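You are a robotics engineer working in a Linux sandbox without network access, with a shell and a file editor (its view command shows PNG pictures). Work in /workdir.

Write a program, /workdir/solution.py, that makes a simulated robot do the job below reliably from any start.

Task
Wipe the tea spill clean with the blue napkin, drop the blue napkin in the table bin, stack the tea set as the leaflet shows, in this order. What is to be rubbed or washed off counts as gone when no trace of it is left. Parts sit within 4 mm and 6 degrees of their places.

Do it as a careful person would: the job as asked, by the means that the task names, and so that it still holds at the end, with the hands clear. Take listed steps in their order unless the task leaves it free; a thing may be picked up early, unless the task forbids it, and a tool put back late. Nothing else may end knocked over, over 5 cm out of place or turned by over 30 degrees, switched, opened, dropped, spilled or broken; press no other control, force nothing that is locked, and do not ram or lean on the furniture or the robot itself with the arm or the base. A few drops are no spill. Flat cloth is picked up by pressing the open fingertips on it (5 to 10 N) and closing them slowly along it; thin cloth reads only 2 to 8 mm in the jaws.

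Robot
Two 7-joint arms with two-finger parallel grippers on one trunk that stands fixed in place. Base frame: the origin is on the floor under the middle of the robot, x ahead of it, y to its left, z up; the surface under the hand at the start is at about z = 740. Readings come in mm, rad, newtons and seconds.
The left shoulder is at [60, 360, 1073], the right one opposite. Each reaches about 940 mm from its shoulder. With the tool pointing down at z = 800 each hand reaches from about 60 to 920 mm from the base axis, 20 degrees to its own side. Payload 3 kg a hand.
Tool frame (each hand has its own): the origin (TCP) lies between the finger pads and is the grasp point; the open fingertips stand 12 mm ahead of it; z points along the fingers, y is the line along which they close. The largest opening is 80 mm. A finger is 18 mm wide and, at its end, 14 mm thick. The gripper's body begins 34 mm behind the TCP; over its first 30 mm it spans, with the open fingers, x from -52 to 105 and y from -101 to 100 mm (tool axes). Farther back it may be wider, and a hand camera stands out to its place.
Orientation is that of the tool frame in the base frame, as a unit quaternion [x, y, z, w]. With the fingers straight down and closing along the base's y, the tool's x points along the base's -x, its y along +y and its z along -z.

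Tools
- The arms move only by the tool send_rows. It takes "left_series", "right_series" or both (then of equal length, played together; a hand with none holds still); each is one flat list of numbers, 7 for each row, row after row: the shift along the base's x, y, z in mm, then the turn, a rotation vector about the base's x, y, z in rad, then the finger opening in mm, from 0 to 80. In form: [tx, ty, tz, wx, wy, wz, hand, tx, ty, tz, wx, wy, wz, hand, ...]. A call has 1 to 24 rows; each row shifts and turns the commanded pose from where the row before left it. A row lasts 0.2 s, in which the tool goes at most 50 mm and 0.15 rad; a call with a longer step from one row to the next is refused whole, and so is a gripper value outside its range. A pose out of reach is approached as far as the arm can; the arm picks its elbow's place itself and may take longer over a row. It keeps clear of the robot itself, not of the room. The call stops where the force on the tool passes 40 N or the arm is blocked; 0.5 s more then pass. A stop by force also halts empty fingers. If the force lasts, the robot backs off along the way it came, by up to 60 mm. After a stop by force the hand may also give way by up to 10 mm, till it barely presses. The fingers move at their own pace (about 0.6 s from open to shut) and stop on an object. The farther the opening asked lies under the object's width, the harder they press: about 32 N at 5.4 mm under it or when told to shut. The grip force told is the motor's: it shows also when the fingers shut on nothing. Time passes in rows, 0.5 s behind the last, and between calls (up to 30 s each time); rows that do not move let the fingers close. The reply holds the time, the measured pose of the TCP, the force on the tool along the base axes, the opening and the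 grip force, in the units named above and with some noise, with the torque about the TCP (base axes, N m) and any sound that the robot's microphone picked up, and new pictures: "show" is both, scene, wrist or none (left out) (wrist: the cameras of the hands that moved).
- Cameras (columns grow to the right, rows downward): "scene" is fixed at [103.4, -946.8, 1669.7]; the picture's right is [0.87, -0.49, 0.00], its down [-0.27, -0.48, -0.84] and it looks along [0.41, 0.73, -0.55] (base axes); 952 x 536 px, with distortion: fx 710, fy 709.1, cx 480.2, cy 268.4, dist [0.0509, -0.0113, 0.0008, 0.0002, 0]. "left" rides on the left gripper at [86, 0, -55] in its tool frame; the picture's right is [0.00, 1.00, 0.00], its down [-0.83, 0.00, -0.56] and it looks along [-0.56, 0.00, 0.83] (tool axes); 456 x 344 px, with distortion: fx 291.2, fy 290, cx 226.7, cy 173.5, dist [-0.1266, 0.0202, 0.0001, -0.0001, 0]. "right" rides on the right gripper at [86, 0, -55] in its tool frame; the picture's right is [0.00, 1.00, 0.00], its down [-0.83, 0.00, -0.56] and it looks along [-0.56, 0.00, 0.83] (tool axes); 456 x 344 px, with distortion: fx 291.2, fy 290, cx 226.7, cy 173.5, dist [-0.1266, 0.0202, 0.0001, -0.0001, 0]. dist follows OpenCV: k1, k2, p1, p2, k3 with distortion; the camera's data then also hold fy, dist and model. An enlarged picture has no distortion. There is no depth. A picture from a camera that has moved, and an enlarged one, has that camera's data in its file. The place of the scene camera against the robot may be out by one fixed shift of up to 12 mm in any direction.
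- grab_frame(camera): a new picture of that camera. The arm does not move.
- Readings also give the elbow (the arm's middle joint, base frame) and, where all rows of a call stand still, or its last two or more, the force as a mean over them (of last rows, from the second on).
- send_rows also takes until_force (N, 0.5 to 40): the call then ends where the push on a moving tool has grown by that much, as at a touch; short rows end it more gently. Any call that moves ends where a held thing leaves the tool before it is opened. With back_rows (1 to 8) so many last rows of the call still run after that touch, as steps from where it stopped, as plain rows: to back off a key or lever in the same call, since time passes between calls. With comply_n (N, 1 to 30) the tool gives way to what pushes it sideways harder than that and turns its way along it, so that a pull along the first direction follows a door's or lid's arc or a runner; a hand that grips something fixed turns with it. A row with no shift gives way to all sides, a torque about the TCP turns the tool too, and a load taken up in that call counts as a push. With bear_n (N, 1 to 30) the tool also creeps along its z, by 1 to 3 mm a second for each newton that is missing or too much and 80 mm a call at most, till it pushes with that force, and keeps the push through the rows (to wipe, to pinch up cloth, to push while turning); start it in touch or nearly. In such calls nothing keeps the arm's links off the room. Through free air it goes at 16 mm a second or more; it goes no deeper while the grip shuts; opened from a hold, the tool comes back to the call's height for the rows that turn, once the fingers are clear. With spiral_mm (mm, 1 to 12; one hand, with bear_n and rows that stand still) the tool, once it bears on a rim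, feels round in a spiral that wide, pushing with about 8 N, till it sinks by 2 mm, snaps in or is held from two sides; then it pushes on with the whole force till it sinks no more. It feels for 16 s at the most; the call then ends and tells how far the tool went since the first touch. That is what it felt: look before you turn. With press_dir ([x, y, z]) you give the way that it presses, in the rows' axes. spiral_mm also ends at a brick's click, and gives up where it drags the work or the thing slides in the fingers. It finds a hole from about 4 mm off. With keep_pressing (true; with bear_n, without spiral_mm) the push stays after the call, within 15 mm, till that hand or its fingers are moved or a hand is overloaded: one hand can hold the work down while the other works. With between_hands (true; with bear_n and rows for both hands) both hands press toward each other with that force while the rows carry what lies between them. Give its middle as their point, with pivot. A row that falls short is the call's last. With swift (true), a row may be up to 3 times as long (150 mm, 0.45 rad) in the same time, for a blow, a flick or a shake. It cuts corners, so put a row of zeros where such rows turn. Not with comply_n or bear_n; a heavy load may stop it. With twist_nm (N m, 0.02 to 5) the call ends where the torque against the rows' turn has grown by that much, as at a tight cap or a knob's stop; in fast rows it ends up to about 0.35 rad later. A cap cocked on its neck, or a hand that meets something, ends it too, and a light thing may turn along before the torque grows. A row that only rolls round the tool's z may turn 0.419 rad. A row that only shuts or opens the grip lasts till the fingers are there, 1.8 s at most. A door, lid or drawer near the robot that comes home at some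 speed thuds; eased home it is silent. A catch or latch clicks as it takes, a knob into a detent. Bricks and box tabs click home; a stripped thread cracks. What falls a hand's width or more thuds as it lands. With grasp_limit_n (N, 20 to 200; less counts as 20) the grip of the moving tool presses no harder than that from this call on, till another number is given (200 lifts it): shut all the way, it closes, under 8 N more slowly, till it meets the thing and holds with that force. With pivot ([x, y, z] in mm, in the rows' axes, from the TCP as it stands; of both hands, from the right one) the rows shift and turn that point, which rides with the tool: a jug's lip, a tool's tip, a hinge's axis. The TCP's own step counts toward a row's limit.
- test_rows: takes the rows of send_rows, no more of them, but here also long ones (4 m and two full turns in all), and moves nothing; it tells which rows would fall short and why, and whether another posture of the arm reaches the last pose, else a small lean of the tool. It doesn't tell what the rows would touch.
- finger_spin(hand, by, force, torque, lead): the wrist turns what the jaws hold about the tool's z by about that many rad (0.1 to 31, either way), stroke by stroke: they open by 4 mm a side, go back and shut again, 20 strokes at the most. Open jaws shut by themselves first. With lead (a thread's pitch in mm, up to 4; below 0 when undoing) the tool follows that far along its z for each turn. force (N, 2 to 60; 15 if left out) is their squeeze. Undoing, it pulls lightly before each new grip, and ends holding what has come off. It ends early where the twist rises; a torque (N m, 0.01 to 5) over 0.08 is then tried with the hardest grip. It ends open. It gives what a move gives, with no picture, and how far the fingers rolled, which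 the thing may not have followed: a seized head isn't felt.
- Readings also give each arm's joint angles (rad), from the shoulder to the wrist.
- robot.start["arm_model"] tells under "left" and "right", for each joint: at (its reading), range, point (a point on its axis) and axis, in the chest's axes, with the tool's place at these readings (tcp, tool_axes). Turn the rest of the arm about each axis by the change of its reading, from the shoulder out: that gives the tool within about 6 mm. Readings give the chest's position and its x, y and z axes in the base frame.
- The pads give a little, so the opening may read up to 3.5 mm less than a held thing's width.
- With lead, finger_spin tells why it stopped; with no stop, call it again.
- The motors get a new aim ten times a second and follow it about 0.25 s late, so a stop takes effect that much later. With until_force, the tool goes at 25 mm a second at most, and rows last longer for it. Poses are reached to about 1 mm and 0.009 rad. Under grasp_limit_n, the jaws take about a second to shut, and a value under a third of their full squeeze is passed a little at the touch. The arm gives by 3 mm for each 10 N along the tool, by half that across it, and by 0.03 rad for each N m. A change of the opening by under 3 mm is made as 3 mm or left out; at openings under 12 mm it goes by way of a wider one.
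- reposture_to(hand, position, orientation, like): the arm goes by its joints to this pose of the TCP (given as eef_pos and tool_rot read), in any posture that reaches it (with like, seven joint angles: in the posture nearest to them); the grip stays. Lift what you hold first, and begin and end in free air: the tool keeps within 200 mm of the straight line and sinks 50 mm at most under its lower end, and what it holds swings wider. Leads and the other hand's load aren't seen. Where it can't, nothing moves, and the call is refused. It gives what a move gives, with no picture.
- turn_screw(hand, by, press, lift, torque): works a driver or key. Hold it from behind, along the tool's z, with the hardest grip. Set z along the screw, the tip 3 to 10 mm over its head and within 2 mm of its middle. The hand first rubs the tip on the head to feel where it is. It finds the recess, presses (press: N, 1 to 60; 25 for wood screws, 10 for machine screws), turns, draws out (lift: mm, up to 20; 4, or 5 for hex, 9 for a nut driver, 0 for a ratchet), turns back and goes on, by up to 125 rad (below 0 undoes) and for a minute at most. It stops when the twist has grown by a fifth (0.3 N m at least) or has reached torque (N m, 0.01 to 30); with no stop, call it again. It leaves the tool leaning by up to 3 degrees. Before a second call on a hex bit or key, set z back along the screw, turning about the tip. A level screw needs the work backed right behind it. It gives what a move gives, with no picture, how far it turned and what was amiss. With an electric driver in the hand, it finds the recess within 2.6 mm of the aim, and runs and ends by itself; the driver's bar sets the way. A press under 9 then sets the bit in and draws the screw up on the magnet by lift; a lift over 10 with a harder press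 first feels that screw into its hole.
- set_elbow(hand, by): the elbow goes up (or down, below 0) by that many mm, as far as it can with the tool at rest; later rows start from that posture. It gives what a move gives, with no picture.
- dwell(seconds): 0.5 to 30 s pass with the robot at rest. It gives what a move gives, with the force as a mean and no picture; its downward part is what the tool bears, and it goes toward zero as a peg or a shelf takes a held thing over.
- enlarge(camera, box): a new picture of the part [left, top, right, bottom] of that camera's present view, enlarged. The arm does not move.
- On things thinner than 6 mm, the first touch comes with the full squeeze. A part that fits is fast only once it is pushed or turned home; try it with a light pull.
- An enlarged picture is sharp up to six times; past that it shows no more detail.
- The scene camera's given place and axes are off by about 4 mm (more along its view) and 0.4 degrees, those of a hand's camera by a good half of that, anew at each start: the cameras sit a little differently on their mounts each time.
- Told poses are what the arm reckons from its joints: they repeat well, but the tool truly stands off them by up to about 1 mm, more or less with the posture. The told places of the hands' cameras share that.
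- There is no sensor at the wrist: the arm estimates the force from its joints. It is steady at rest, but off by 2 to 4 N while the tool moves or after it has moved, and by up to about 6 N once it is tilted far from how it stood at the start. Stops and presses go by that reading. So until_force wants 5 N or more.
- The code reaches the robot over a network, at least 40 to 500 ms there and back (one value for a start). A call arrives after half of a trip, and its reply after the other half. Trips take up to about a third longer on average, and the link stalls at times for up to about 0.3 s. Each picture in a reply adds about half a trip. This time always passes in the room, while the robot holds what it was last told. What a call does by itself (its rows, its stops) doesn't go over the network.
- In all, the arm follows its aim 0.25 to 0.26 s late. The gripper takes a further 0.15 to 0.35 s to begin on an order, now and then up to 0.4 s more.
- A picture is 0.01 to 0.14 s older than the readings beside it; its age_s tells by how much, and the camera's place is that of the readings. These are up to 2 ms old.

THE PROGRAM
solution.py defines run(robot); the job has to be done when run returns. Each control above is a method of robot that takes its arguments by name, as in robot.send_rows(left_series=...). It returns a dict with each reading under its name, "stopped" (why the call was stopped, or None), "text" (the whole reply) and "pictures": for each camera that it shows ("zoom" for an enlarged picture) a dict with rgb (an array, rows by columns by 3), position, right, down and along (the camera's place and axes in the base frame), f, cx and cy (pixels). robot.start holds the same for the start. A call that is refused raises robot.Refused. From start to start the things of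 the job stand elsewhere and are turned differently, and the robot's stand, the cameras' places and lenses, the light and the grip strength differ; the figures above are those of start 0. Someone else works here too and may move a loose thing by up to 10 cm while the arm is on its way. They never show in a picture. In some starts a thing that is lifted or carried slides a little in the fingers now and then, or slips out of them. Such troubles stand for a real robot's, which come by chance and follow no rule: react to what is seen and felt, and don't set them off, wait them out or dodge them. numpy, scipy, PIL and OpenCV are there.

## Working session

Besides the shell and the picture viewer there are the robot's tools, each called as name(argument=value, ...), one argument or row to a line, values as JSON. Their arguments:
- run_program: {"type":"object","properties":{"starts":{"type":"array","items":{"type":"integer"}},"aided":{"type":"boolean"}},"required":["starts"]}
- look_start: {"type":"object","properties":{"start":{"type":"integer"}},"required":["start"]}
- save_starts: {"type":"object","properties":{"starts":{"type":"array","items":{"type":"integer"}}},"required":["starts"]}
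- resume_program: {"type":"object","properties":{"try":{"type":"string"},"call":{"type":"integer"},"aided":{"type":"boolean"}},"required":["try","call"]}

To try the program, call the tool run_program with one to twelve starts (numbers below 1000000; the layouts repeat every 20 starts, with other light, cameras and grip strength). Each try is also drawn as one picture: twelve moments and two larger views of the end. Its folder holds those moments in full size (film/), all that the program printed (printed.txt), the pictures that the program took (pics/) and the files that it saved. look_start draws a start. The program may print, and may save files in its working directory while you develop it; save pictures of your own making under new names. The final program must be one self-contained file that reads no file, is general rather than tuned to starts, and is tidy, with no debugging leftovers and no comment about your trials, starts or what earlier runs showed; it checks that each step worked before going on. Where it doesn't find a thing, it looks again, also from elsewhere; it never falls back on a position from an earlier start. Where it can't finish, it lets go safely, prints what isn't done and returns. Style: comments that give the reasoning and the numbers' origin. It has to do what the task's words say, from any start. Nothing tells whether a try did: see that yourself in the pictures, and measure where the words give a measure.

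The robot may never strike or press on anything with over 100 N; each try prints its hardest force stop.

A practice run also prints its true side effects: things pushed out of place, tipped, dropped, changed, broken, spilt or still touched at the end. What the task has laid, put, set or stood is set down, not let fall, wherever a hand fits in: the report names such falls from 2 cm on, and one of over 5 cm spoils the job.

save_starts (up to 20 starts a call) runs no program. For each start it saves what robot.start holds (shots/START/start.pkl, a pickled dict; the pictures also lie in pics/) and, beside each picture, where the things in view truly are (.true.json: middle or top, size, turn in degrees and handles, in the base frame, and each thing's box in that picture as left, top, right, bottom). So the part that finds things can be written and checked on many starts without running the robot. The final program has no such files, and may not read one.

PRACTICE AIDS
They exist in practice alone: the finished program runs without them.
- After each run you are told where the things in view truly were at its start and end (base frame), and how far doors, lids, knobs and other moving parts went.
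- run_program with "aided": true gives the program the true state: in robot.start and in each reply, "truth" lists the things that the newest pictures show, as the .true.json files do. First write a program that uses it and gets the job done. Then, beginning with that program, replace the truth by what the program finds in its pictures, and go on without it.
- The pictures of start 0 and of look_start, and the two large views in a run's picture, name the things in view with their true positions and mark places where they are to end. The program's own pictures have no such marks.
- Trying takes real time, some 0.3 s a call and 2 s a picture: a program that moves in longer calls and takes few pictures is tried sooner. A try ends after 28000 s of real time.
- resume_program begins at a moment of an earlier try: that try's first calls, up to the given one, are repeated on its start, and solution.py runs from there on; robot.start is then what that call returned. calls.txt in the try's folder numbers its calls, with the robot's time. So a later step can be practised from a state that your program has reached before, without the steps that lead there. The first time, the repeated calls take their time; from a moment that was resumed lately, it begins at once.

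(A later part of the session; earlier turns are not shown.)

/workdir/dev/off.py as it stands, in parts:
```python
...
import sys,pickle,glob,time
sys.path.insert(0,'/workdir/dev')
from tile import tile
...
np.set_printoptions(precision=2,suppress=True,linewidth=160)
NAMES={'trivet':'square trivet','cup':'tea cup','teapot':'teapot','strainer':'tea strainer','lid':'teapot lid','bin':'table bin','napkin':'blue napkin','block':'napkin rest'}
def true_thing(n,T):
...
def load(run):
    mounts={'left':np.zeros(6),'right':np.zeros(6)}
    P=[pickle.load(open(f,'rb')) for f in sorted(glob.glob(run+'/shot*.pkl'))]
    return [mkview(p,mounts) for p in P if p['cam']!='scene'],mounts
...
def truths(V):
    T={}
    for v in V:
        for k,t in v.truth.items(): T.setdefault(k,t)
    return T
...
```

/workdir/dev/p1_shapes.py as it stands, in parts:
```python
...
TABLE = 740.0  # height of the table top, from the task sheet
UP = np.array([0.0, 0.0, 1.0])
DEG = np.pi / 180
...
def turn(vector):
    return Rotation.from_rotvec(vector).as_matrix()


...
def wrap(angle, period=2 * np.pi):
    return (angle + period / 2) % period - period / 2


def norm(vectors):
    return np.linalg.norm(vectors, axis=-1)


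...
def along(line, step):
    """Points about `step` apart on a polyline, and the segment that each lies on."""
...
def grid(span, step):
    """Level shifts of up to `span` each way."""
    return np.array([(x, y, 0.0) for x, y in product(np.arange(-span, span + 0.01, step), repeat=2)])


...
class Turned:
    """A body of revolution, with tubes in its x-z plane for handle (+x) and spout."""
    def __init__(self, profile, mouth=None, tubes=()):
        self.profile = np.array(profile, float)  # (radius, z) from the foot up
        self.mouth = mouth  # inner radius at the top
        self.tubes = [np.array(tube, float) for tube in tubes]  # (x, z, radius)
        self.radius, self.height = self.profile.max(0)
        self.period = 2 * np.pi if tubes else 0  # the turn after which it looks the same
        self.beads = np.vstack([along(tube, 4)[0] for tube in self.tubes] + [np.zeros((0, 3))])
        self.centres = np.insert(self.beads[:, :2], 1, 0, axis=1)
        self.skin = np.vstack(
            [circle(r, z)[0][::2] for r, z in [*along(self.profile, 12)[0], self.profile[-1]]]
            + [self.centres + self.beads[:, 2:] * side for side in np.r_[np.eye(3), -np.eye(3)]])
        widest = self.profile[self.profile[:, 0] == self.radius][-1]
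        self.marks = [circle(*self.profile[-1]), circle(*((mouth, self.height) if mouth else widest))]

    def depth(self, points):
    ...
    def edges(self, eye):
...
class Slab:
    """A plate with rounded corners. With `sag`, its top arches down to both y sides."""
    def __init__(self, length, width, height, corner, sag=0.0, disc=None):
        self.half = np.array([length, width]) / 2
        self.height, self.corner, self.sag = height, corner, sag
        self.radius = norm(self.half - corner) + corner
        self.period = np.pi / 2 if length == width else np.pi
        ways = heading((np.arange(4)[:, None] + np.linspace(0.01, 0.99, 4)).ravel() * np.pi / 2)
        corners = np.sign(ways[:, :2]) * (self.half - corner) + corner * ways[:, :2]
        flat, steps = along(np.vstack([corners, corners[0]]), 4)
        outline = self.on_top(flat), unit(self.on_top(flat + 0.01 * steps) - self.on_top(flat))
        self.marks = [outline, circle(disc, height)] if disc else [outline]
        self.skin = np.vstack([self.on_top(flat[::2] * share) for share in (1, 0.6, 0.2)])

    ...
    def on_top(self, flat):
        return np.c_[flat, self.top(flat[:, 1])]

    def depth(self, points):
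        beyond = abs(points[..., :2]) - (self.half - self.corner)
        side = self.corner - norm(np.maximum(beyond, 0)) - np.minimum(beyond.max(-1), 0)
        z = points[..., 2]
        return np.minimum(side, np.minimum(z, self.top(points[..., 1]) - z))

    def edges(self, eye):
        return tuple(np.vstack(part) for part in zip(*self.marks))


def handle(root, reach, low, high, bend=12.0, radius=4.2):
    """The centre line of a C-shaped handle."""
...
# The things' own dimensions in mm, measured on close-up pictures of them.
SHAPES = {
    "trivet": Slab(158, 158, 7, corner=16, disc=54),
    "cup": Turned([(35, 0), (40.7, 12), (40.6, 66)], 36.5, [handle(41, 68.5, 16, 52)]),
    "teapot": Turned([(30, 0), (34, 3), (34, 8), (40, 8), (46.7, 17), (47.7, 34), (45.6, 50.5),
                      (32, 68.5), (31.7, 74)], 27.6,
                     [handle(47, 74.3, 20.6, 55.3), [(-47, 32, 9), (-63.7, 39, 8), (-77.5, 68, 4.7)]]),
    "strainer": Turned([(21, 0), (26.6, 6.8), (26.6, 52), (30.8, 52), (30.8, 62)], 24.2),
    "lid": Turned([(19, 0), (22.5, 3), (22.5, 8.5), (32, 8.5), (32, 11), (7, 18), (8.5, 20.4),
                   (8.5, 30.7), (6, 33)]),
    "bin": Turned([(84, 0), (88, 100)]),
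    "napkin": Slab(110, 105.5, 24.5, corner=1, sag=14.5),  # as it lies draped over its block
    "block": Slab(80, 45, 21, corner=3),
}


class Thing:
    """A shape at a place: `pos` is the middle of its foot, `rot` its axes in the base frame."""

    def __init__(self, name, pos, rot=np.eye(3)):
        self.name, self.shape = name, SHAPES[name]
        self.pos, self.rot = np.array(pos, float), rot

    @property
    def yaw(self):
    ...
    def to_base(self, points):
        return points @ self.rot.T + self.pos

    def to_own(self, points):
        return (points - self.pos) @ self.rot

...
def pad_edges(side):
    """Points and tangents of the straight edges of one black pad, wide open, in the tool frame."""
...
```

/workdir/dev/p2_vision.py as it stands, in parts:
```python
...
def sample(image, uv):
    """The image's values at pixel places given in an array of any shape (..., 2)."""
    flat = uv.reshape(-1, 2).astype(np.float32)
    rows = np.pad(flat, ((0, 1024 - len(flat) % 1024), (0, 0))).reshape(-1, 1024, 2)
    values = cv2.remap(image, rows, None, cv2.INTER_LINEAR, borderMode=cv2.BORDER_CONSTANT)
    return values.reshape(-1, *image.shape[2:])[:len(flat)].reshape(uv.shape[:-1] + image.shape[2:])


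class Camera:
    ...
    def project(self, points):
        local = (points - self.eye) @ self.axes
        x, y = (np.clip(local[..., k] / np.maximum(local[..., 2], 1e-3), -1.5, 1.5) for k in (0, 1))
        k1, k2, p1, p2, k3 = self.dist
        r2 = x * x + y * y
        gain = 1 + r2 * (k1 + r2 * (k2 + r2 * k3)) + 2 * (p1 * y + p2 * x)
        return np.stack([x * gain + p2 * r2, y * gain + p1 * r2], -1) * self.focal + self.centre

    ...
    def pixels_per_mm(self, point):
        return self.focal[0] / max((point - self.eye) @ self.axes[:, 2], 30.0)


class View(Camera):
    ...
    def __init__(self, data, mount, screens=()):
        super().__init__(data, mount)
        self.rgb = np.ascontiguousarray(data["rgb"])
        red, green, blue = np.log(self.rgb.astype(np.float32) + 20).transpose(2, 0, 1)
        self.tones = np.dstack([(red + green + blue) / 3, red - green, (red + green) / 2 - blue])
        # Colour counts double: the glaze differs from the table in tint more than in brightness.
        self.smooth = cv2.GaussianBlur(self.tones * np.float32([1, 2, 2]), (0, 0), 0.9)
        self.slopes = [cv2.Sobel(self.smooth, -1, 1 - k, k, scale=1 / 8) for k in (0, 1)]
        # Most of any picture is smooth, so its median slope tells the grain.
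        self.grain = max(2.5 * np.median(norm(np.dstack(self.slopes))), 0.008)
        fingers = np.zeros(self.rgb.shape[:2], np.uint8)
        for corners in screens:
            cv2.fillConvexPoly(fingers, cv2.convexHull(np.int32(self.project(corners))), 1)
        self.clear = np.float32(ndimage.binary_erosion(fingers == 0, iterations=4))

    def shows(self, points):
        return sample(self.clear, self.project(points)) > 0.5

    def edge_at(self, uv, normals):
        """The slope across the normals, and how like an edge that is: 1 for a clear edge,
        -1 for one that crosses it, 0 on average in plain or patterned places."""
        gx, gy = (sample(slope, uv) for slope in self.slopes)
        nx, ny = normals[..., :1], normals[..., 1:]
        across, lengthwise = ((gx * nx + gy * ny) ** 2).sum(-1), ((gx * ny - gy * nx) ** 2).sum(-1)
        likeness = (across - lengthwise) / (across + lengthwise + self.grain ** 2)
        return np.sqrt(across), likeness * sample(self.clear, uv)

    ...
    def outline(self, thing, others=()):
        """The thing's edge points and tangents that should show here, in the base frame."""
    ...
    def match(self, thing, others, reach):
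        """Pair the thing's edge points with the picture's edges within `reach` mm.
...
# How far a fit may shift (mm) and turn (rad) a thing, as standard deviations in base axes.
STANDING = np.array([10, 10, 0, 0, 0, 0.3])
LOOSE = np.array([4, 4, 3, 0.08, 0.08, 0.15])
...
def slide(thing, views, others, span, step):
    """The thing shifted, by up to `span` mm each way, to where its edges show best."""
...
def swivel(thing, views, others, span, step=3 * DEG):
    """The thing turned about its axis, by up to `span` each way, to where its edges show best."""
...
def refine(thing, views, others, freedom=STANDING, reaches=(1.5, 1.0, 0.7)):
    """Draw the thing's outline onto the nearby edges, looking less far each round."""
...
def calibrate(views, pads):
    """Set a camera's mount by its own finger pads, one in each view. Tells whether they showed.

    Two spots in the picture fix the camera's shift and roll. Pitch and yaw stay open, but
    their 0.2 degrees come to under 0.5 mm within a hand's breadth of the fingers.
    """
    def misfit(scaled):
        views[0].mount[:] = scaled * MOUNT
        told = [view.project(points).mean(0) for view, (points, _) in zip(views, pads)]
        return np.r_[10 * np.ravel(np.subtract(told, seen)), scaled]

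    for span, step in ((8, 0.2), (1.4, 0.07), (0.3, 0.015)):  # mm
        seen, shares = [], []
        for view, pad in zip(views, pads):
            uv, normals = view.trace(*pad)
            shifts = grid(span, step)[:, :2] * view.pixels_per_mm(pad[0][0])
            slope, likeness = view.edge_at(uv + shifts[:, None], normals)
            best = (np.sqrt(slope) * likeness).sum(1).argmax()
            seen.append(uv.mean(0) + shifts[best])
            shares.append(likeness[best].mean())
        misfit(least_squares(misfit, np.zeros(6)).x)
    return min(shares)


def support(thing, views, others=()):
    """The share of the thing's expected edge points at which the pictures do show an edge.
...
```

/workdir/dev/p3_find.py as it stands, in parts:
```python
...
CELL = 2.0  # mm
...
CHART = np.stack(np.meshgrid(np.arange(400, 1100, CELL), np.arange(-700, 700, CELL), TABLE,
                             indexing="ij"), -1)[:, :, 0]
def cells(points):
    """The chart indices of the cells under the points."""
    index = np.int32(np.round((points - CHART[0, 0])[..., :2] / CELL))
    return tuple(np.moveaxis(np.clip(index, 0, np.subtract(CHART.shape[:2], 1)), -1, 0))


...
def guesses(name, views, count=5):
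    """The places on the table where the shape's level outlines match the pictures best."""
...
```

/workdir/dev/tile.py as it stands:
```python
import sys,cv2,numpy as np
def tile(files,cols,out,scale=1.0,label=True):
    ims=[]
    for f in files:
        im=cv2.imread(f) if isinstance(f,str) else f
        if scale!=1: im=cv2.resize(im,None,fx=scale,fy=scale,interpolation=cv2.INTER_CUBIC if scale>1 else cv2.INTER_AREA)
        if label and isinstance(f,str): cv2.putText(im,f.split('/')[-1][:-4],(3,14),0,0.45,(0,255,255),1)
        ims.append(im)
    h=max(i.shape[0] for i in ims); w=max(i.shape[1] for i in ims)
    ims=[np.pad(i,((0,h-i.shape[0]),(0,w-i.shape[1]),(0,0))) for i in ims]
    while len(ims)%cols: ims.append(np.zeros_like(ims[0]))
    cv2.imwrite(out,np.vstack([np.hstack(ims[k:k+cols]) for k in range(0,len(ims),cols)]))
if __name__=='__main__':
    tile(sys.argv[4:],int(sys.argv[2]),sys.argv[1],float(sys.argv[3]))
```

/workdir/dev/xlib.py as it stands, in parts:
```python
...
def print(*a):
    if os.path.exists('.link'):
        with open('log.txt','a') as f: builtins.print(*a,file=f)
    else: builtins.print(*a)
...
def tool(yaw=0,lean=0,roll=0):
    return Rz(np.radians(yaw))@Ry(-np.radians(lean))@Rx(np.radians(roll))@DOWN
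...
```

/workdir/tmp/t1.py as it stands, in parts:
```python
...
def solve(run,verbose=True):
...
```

View /workdir/tmp/a.png

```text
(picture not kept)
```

```bash
cd /workdir && cat >> dev/off.py <<'E'
def padcal(V,h):
    F=[v for v in V if v.hand==h and v.tag=='finger'][:2]
    if not F:
        import copy
        v=copy.copy([v for v in V if v.hand==h and v.tag=='survey'][2]); v.clear=np.ones_like(v.clear); F=[v,v]
    return calibrate(F,[(pad_edges(s)[0]@v.tool.T+v.tcp,pad_edges(s)[1]@v.tool.T) for v,s in zip(F,(-1,1))])
E
python3 - <<'E'
s=open('/workdir/dev/p2_vision.py').read()
s=s.replace("((60, 1.5), (10, 0.5), (2, 0.1)):  # pixels; the mount is up to 8 mm out","((8, 0.2), (1.4, 0.07), (0.3, 0.015)):  # mm")
s=s.replace("shifts = grid(span, step)[:, :2]\n","shifts = grid(span, step)[:, :2] * view.pixels_per_mm(pad[0][0])\n")
open('/workdir/dev/p2_vision.py','w').write(s)
E
cat > tmp/shape.py <<'E'
import sys; sys.path.insert(0,'/workdir/dev')
from off import *
MK={
'trivet':(lambda p:Slab(p[0],p[0],7,corner=p[1],disc=p[2]),[156.3,15,53.8]),
'cup':(lambda p:Turned([(p[0],0),(p[1],p[2]),(p[3],66)],p[4],[handle(41,p[5],p[6],p[7],p[8],p[9])]),[35,40.7,12,40.6,36.5,68.5,16,52,12,4.2]),
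'teapot':(lambda p:Turned([(30,0),(34,3),(34,8),(40,8),(p[0],p[1]),(p[2],p[3]),(p[4],p[5]),(p[6],p[7]),(p[8],74)],p[9],[handle(47,p[10],p[11],p[12],p[13],p[14]),[(-47,p[15],p[16]),(p[17],p[18],p[19]),(p[20],68,p[21])]]),[46.7,17,47.7,34,45.6,50.5,32,68.5,31.7,27.6,74.3,20.6,55.3,12,4.2,32,9,-63.7,39,8,-77.5,4.7]),
'strainer':(lambda p:Turned([(21,0),(p[0],p[1]),(p[0],p[2]),(p[3],p[2]),(p[3],62)],p[4]),[26.6,6.8,52,30.8,24.2]),
'lid':(lambda p:Turned([(19,0),(22.5,3),(22.5,p[0]),(p[1],p[0]),(p[1],p[2]),(7,18),(p[3],p[4]),(p[3],p[5]),(p[6],33)]),[8.5,32,11,8.5,20.4,30.7,6]),
'bin':(lambda p:Turned([(p[0],0),(p[1],100)]),[84,88]),
'napkin':(lambda p:Slab(p[0],p[1],p[2],corner=1,sag=p[3]),[110,105.5,24.5,14.5]),
}
P={n:np.array(v[1],float) for n,v in MK.items()}
for it in range(3):
    for n in P: SHAPES[n]=MK[n][0](P[n])
    S={n:[MK[n][0](P[n]+1e-4*d) for d in np.eye(len(P[n]))] for n in P}
    rows={n:[] for n in P}; errs={n:[] for n in P}
    for run in sorted(glob.glob('runs/00[89]_start*'))[1:]:
        V,M=load(run); T=truths(V); th=[t for t in (true_thing(n,T) for n in MK) if t]
        ok={h:padcal(V,h)>.6 for h in M}
        for t in th:
            for v in V:
                if not ok[v.hand] or not(v.tag==NAMES[t.name] or (t.name in('bin','napkin') and v.tag in('survey','fwide') and v.shows(t.skin).mean()>.8)): continue
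                a=refine(slide(t,[v],th,4,.8),[v],th,np.array([10,10,.05,0,0,.3]))
                errs[t.name].append(np.r_[(a.pos-t.pos),t.to_own(a.pos)[0],wrap(a.yaw-t.yaw)/DEG,support(a,[v],th)])
                eye=a.to_own(v.eye); full=a.shape.edges(eye)[0]
                pts,nr,e,w=v.match(a,th,1.8 if it<2 else 1.0)
                if not len(pts): continue
                idx=cKDTree(full).query(pts)[1]
                r0=((v.project(a.to_base(pts))-e)*nr).sum(1)
                E=[s.edges(eye)[0] for s in S[t.name]]
                if any(len(x)!=len(full) for x in E): continue
                J=np.array([(((v.project(a.to_base(x[idx]))-e)*nr).sum(1)-r0)/1e-4 for x in E]).T
                if abs(J).max()<50: rows[t.name].append((J,r0,w))
    for n in P:
        if not rows[n]: print('none',n); continue
        A=np.vstack([r[0] for r in rows[n]]);B=np.concatenate([r[1] for r in rows[n]]);Wt=np.concatenate([r[2] for r in rows[n]]); d=np.zeros(len(P[n]))
        for sc in (5,3,2,1,1,1):
            w=Wt/(1+((B+A@d)/sc)**2); d=-np.linalg.solve(A.T@(A*w[:,None])+3*np.eye(len(d)),A.T@(w*B))
        P[n]+=d
        if it==2: print(n,P[n].round(1).tolist(),'med px',np.median(abs(B[Wt>0])).round(2),'err mean',np.mean(errs[n],0),'sd',np.std(errs[n],0),'min sup',np.min(errs[n],0)[-1].round(2))
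E
export OMP_NUM_THREADS=1; time python3 tmp/shape.py
```

```text
trivet [155.6, 13.9, 54.1] med px 0.27 err mean [ 0.12  0.04 -0.    0.01  0.05  0.83] sd [1.07 0.49 0.03 0.56 0.42 0.04] min sup 0.66
cup [35.0, 40.8, 12.7, 40.5, 36.4, 68.2, 15.9, 51.9, 12.1, 4.1] med px 0.32 err mean [-0.22  0.16 -0.    1.03  0.04  0.84] sd [1.21 1.34 0.04 1.07 0.4  0.03] min sup 0.74
teapot [46.6, 16.9, 47.5, 34.3, 44.6, 55.5, 31.0, 68.5, 31.6, 27.5, 74.0, 20.8, 55.3, 12.1, 4.1, 31.8, 8.8, -63.4, 38.7, 7.8, -77.3, 4.7] med px 0.33 err mean [-0.05 -0.13 -0.01  0.01  0.09  0.85] sd [1.06 0.53 0.07 0.64 0.33 0.03] min sup 0.79
strainer [26.5, 7.2, 52.1, 30.6, 24.1] med px 0.29 err mean [-0.27 -0.27  0.02 -0.05 -0.3   0.87] sd [0.94 0.9  0.03 0.92 2.64 0.02] min sup 0.82
lid [10.5, 31.8, 10.5, 8.5, 20.5, 30.7, 6.0] med px 0.44 err mean [ 0.24 -0.07  0.    0.29  1.71  0.85] sd [0.67 0.66 0.01 0.63 2.92 0.02] min sup 0.8
bin [83.5, 87.5] med px 0.42 err mean [-0.91 -0.46  0.   -0.81 -0.47  0.85] sd [1.79 1.47 0.   1.85 3.8  0.03] min sup 0.79
napkin [109.8, 105.4, 24.2, 14.5] med px 0.16 err mean [-0.08 -0.24 -0.   -0.12 -0.1   0.83] sd [1.13 0.98 0.01 1.09 0.17 0.02] min sup 0.76
real	1m5.846s
user	1m6.698s
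sys	0m0.949s
```

```bash
cd /workdir && python3 - <<'E'
s=open('/workdir/dev/p1_shapes.py').read()
a=s.index('SHAPES = {'); b=s.index('class Thing')
s=s[:a]+'''SHAPES = {
    "trivet": Slab(155.6, 155.6, 7, corner=14, disc=54),
    "cup": Turned([(35, 0), (40.7, 12.5), (40.6, 66)], 36.4, [handle(41, 68.2, 16, 52)]),
    "teapot": Turned([(30, 0), (34, 3), (34, 8), (40, 8), (46.6, 17), (47.5, 34), (44.8, 54),
                      (31.5, 68.5), (31.6, 74)], 27.5,
                     [handle(47, 74, 20.8, 55.3), [(-47, 32, 9), (-63.5, 39, 8), (-77.3, 68, 4.7)]]),
    "strainer": Turned([(21, 0), (26.5, 7), (26.5, 52), (30.6, 52), (30.6, 62)], 24.1),
    "lid": Turned([(19, 0), (22.5, 3), (22.5, 9), (31.8, 9), (31.8, 10.8), (7, 18), (8.5, 20.5),
                   (8.5, 30.7), (6, 33)]),
    "bin": Turned([(83.5, 0), (87.5, 100)]),
    "napkin": Slab(110, 105.5, 24.2, corner=1, sag=14.5),  # as it lies draped over its block
    "block": Slab(80, 45, 21, corner=3),
}


'''+s[b:]
open('/workdir/dev/p1_shapes.py','w').write(s)
E
cat > tmp/t11.py <<'E'
import sys; sys.path.insert(0,'/workdir/dev')
from off import *
ims=[]
for s in (10,14,7):
    V,M=load(f'runs/009_start{s}'); T=truths(V)
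    for h in M: padcal(V,h)
    S=[v for v in V if v.tag=='survey']
    A=[]
    for v in S:
        uv=v.project(CHART); c=sample(v.clear,uv)>.5
        t=sample(v.tones-np.median(v.tones[v.clear>0],0),uv); t[~c]=np.nan; A.append(t)
    A=np.array(A)
    m=np.nan_to_num(np.nanmedian(A,0))
    ims+=[np.uint8(np.clip(128+m[...,[0,0,0]]*150,0,255))[::-1,::-1],np.uint8(np.clip(128+np.dstack([-m[...,2]*2,m[...,2]-m[...,1]*2,m[...,2]+m[...,1]*2])*200,0,255))[::-1,::-1]]
    for n in ('blue napkin','tea spill'):
        p=np.array(T[n]['centre']); print(n,A[(slice(None),)+cells(p)].round(2).tolist())
tile(ims,2,'tmp/a.png',1.3)
E
export OMP_NUM_THREADS=1; python3 tmp/t11.py 2>&1 | grep -v -i warn | cut -c1-300
```

```text
  m=np.nan_to_num(np.nanmedian(A,0))
blue napkin [[0.1899999976158142, -0.20000000298023224, -0.3100000023841858], [0.07000000029802322, -0.23000000417232513, -0.3400000035762787], [nan, nan, nan], [nan, nan, nan]]
tea spill [[-0.03999999910593033, 0.2199999988079071, 0.5099999904632568], [-0.12999999523162842, 0.18000000715255737, 0.41999998688697815], [nan, nan, nan], [-0.18000000715255737, 0.18000000715255737, 0.4399999976158142]]
blue napkin [[0.20000000298023224, -0.2199999988079071, -0.33000001311302185], [0.10999999940395355, -0.20999999344348907, -0.3400000035762787], [nan, nan, nan], [nan, nan, nan]]
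tea spill [[0.18000000715255737, -0.1599999964237213, -0.25], [-0.44999998807907104, 0.10999999940395355, 0.14000000059604645], [nan, nan, nan], [-0.6499999761581421, 0.17000000178813934, 0.33000001311302185]]
blue napkin [[0.23999999463558197, -0.1899999976158142, -0.28999999165534973], [0.05999999865889549, -0.2199999988079071, -0.36000001430511475], [nan, nan, nan], [nan, nan, nan]]
tea spill [[-0.019999999552965164, 0.25, 0.550000011920929], [-0.2800000011920929, 0.17000000178813934, 0.4099999964237213], [nan, nan, nan], [-0.11999999731779099, 0.019999999552965164, 0.18000000715255737]]
```

View /workdir/tmp/a.png

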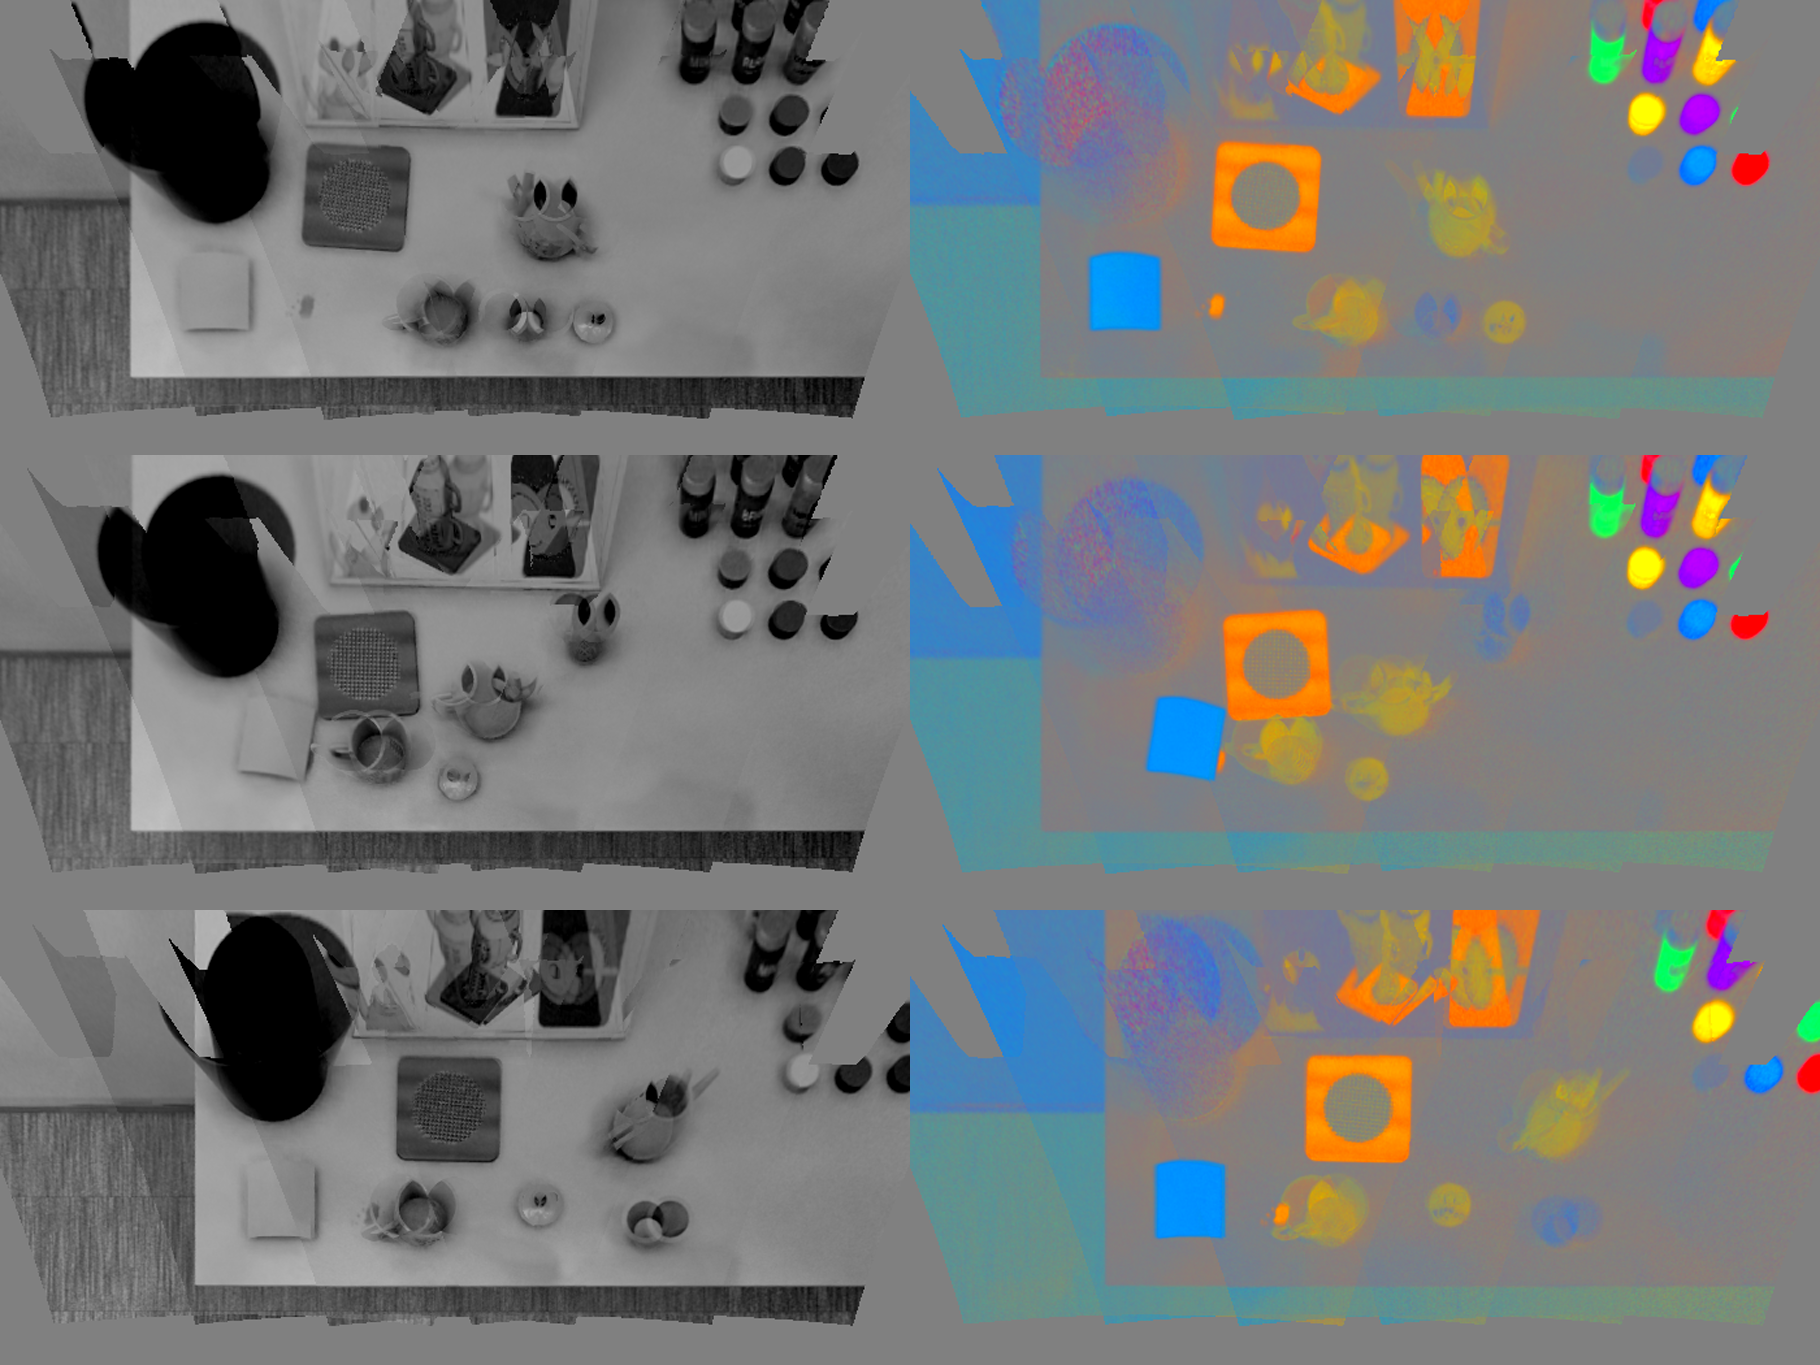

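```bash
cd /workdir && python3 - <<'E'
s=open('/workdir/dev/p2_vision.py').read()
a=s.index('        fingers = np.zeros('); b=s.index('    def edge_at')
s=s[:a]+'''        self.clear = self.mask_off(screens)
        self.tones -= np.median(self.tones[self.clear > 0], 0)  # most of it is plain table

    def mask_off(self, screens):
        """A picture that is 0 on and near the hull of each set of points, and 1 elsewhere."""
        hulls = np.zeros(self.tones.shape[:2], np.uint8)
        for points in screens:
            cv2.fillConvexPoly(hulls, cv2.convexHull(np.int32(self.project(points))), 1)
        return np.float32(ndimage.binary_erosion(hulls == 0, iterations=4))

    def shows(self, points):
        return sample(self.clear, self.project(points)) > 0.5

    def tones_at(self, points, things=()):
        """The three tones at the points, and whether each shows past the things."""
        uv = self.project(points)
        shown = sample(self.clear * self.mask_off(thing.skin for thing in things), uv) > 0.5
        return *np.moveaxis(sample(cv2.GaussianBlur(self.tones, (0, 0), 1), uv), -1, 0), shown

'''+s[b:]
open('/workdir/dev/p2_vision.py','w').write(s)
s=open('/workdir/dev/p1_shapes.py').read()
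s=s.replace("[*along(self.profile, 12)[0], self.profile[-1]]","[*along(self.profile, 12)[0], *self.profile[[0, -1]]]")
s=s.replace("self.skin = np.vstack([self.on_top(flat[::2] * share) for share in (1, 0.6, 0.2)])","self.skin = np.vstack([outline[0], outline[0] * (1, 1, 0 if sag == 0 else 1),\n                               *(self.on_top(flat[::2] * share) for share in (0.6, 0.2))])")
open('/workdir/dev/p1_shapes.py','w').write(s)
E
cat >> dev/p3_find.py <<'E'
def confirm(thing, views, others):
    """The thing fitted to far pictures, or None if they do not show it about there.

    Each picture is judged by a fit of its own, since they disagree by a few millimetres.
    """
    views = [view for view in views if view.shows(thing.skin).mean() > 0.6]
    fits = [refine(slide(thing, [view], others, 4, 1), [view], others) for view in views]
    shares = [support(fit, [view], others) for fit, view in zip(fits, views)]
    if not views or np.mean(sorted(shares)[-2:]) < SEEN:
        return None
    return refine(fits[np.argmax(shares)], views, others, reaches=(3, 2))


def find(name, views, others):
    """The thing where it stands on the table, or None."""
    for guess in guesses(name, views, 3):
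        if isinstance(guess.shape, Turned):
            nearest = sorted(views, key=lambda view: norm(view.eye - guess.pos))[:2]
            guess = swivel(guess, nearest, others, np.pi)
        if thing := confirm(guess, views, others):
            return thing
    return None


def largest_patch(weights):
    """The connected patch of non-zero cells that weighs most."""
    labels, count = ndimage.label(weights)
    return labels == 1 + np.argmax(ndimage.sum(weights, labels, np.arange(1, count + 2)))


def inset(mask):
    """How far each cell lies inside the mask, in mm."""
    return CELL * ndimage.distance_transform_edt(mask)


def is_blue(red, yellow):
    """The napkin reads about -0.21 in red and -0.33 in yellow; ask for over half of that."""
    return (red < -0.11) & (yellow < -0.18)


def is_tea(red, yellow, share):
    """Tea reads about 0.2 in red and 0.45 in yellow; ask for that hue and a share of that depth."""
    return (red + yellow > share * 0.65) & (yellow > red) & (yellow < 4 * red)


def bare_table(views):
    """The chart cells that show the plain table top: smooth, untinted and all of a piece."""
    bare = False
    for view in views:
        light, red, yellow, shown = view.tones_at(CHART)
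        plain = shown & (norm(np.dstack(np.gradient(light))) < 0.025) & (np.hypot(red, yellow) < 0.12)
        # Going 6 mm in and out again cuts off what hangs on by a thread, like white paper.
        bare |= inset(~largest_patch(inset(plain) > 6)) <= 6
    return bare


def find_napkin(views, bare):
    """The napkin on the table or None, and whether it lies draped over its block."""
    table = cv2.fillConvexPoly(np.uint8(bare), cv2.convexHull(cv2.findNonZero(np.uint8(bare))), 1)
    votes = 0
    for view in views:
        light, red, yellow, shown = view.tones_at(CHART + 12 * UP)
        votes += table * shown * np.where(is_blue(red, yellow) & (light > -0.6), 1, -0.9)
    patch = CHART[largest_patch(votes > 0)]
    if len(patch) * CELL ** 2 < 2500:  # under a quarter of its area
        return None, False
    angle = cv2.minAreaRect(np.float32(patch[:, :2]))[2] * DEG
    lays = [Thing("napkin", patch.mean(0), turn((angle + a) * UP)) for a in (0, np.pi / 2)]
    fits = [fit for lay in lays if (fit := confirm(lay, views, ()))]
    return max(fits, key=lambda fit: support(fit, views), default=lays[0]), bool(fits)


class Table:
    """What is known of the table top apart from the things of the job."""

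    def __init__(self, views, bare, things):
        sights = [view.tones_at(CHART, things) for view in views]
        hidden = np.any([view.shows(CHART) for view in views], 0) & ~np.any([s[3] for s in sights], 0)
        free = inset(inset(~(bare | hidden)) <= 16) > 16  # closed over the things' shadows
        self.room = inset(free)
        # What has table all round it is flat. What runs on out of sight behind the table's free
        # part stands up, as the leaflet does, which rises by 2 mm for each 1 mm that it leans back.
        flat = ndimage.binary_fill_holes(free)
        self.skyline = TABLE + (np.maximum.accumulate(flat) & ~flat) * (30 + 2 * inset(~flat))
        tea = sum(flat * shown * is_tea(red, yellow, 0.35) for _, red, yellow, shown in sights)
        self.tea = CHART[largest_patch(tea)] if tea[largest_patch(tea)].sum() > 12 else None


E
sed -i 's/^STANDING = /SEEN = 0.65  # the least support of a real thing: right fits have over 0.75, wrong ones under 0.6\nSTANDING = /' dev/p2_vision.py
cat > tmp/t12.py <<'E'
import sys; sys.path.insert(0,'/workdir/dev')
from off import *
ims=[]
for run in sorted(glob.glob('runs/009_start*'))+['runs/008_start%d'%k for k in (2,3,8,13,17)]:
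    V,M=load(run); T=truths(V)
    for h in M: padcal(V,h)
    S=[v for v in V if v.tag=='survey']
    if len(S)>4: S=[S[i] for i in (0,2,3,5)]
    t0=time.time(); th=[]; out=run[5:]
    for n in ('trivet','bin','cup','teapot','strainer','lid'):
        t=true_thing(n,T); f=find(n,S,th)
        out+=f" {n[:3]} "+(f"{norm(f.pos-t.pos):.1f}/{wrap(f.yaw-t.yaw,t.shape.period or 1e-9)/DEG:.0f}" if f else 'NONE')
        if f: th.append(f)
    bare=bare_table(S); f,dr=find_napkin(S,bare); t=true_thing('napkin',T)
    out+=f" nap {norm((f.pos-t.pos)[:2]):.1f}/{wrap(f.yaw-t.yaw,np.pi)/DEG:.0f} {dr}"
    tb=Table(S,bare,th+[f])
    print(out,'tea',None if tb.tea is None else (tb.tea.mean(0).round(),len(tb.tea)),T.get('tea spill',{}).get('centre'),round(time.time()-t0,1))
    im=np.uint8(np.dstack([bare*120,np.clip(tb.room*2,0,255),np.clip((tb.skyline-TABLE)*2,0,255)]))
    if tb.tea is not None: im[cells(tb.tea)]=(0,0,255)
    for t in th+[f]: im[cells(t.skin)]=0
    ims.append(im[::-1,::-1])
tile(ims,3,'tmp/a.png',.85)
E
export OMP_NUM_THREADS=1; python3 tmp/t12.py
```

```text
009_start1 tri 3.2/0 bin 1.0/0 cup 0.6/-0 tea 1.1/-1 str 0.7/-0 lid 0.1/-0 nap 0.7/-0 True tea (array([629., 129., 740.]), 241) [630.0, 125.0, 740.0] 5.4
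009_start10 tri 5.5/0 bin 3.6/-0 cup 1.8/-0 tea 1.6/-0 str 0.5/-0 lid 0.5/0 nap 2.7/-0 True tea (array([628., 228., 740.]), 196) [630.0, 225.0, 740.0] 5.4
009_start12 tri 2.2/1 bin 2.6/0 cup 1.3/1 tea 0.7/0 str 0.0/0 lid 1.3/-0 nap 0.5/0 True tea (array([1072., -191.,  740.]), 238) [630.0, 175.0, 740.0] 5.6
009_start14 tri 2.6/1 bin 3.0/-0 cup 0.9/-0 tea 1.2/-0 str 1.8/0 lid 0.6/-0 nap 2.2/-0 True tea (array([1068., -212.,  740.]), 301) [630.0, 225.0, 740.0] 5.4
009_start18 tri 1.7/1 bin 0.8/-0 cup 1.0/-1 tea 0.9/0 str 1.0/0 lid 0.5/0 nap 0.8/-0 True tea (array([629., 127., 740.]), 247) [630.0, 125.0, 740.0] 5.3
009_start4 tri 3.2/1 bin 1.6/-0 cup 3.0/0 tea 1.5/0 str 0.6/-0 lid 1.5/0 nap 1.1/0 True tea (array([630., 129., 740.]), 246) [630.0, 125.0, 740.0] 5.6
009_start5 tri 4.2/-0 bin 1.8/0 cup 3.0/1 tea 1.4/-1 str 0.6/0 lid 1.6/0 nap 1.3/-0 True tea (array([630., 178., 740.]), 200) [630.0, 175.0, 740.0] 5.6
009_start6 tri 1.3/-0 bin 0.5/-0 cup 0.8/0 tea 1.5/0 str 0.8/0 lid 1.6/0 nap 0.4/-0 True tea (array([630., 129., 740.]), 232) [630.0, 125.0, 740.0] 5.9
009_start7 tri 2.6/-0 bin 1.0/0 cup 1.5/-0 tea 0.5/0 str 0.6/-0 lid 0.6/-0 nap 1.1/-0 True tea (array([630., 128., 740.]), 234) [630.0, 125.0, 740.0] 5.8
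009_start9 tri 1.6/-0 bin 0.9/0 cup 1.2/1 tea 1.7/0 str 1.4/-0 lid 0.7/-0 nap 0.8/-0 True tea (array([896., 141., 740.]), 521) [630.0, 75.0, 740.0] 5.3
008_start2 tri 1.9/1 bin 0.4/0 cup 1.1/-0 tea 1.2/1 str 2.1/0 lid 0.1/0 nap 0.0/-0 True tea (array([875.,  91., 740.]), 18) [630.0, 25.0, 740.0] 5.2
008_start3 tri 2.8/-0 bin 3.4/0 cup 2.8/-1 tea 1.7/0 str 0.6/0 lid 0.8/-0 nap 2.0/-0 True tea (array([1029., -176.,  740.]), 1727) [630.0, 225.0, 740.0] 5.2
008_start8 tri 1.9/-0 bin 0.7/-0 cup 0.9/0 tea NONE str 0.8/-0 lid 0.5/0 nap 0.5/-0 True tea (array([754., 129., 740.]), 23) [630.0, 75.0, 740.0] 7.2
008_start13 tri 1.7/0 bin 2.3/-0 cup 2.1/1 tea 2.1/0 str 0.9/0 lid 1.6/0 nap 2.1/-0 True tea (array([820., 107., 740.]), 50) [630.0, 75.0, 740.0] 4.6
008_start17 tri 2.0/0 bin 3.7/-0 cup 1.3/1 tea 0.1/-1 str 0.7/-0 lid 0.7/-0 nap 0.9/0 True tea (array([1019., -200.,  740.]), 1003) [630.0, 225.0, 740.0] 5.1
```

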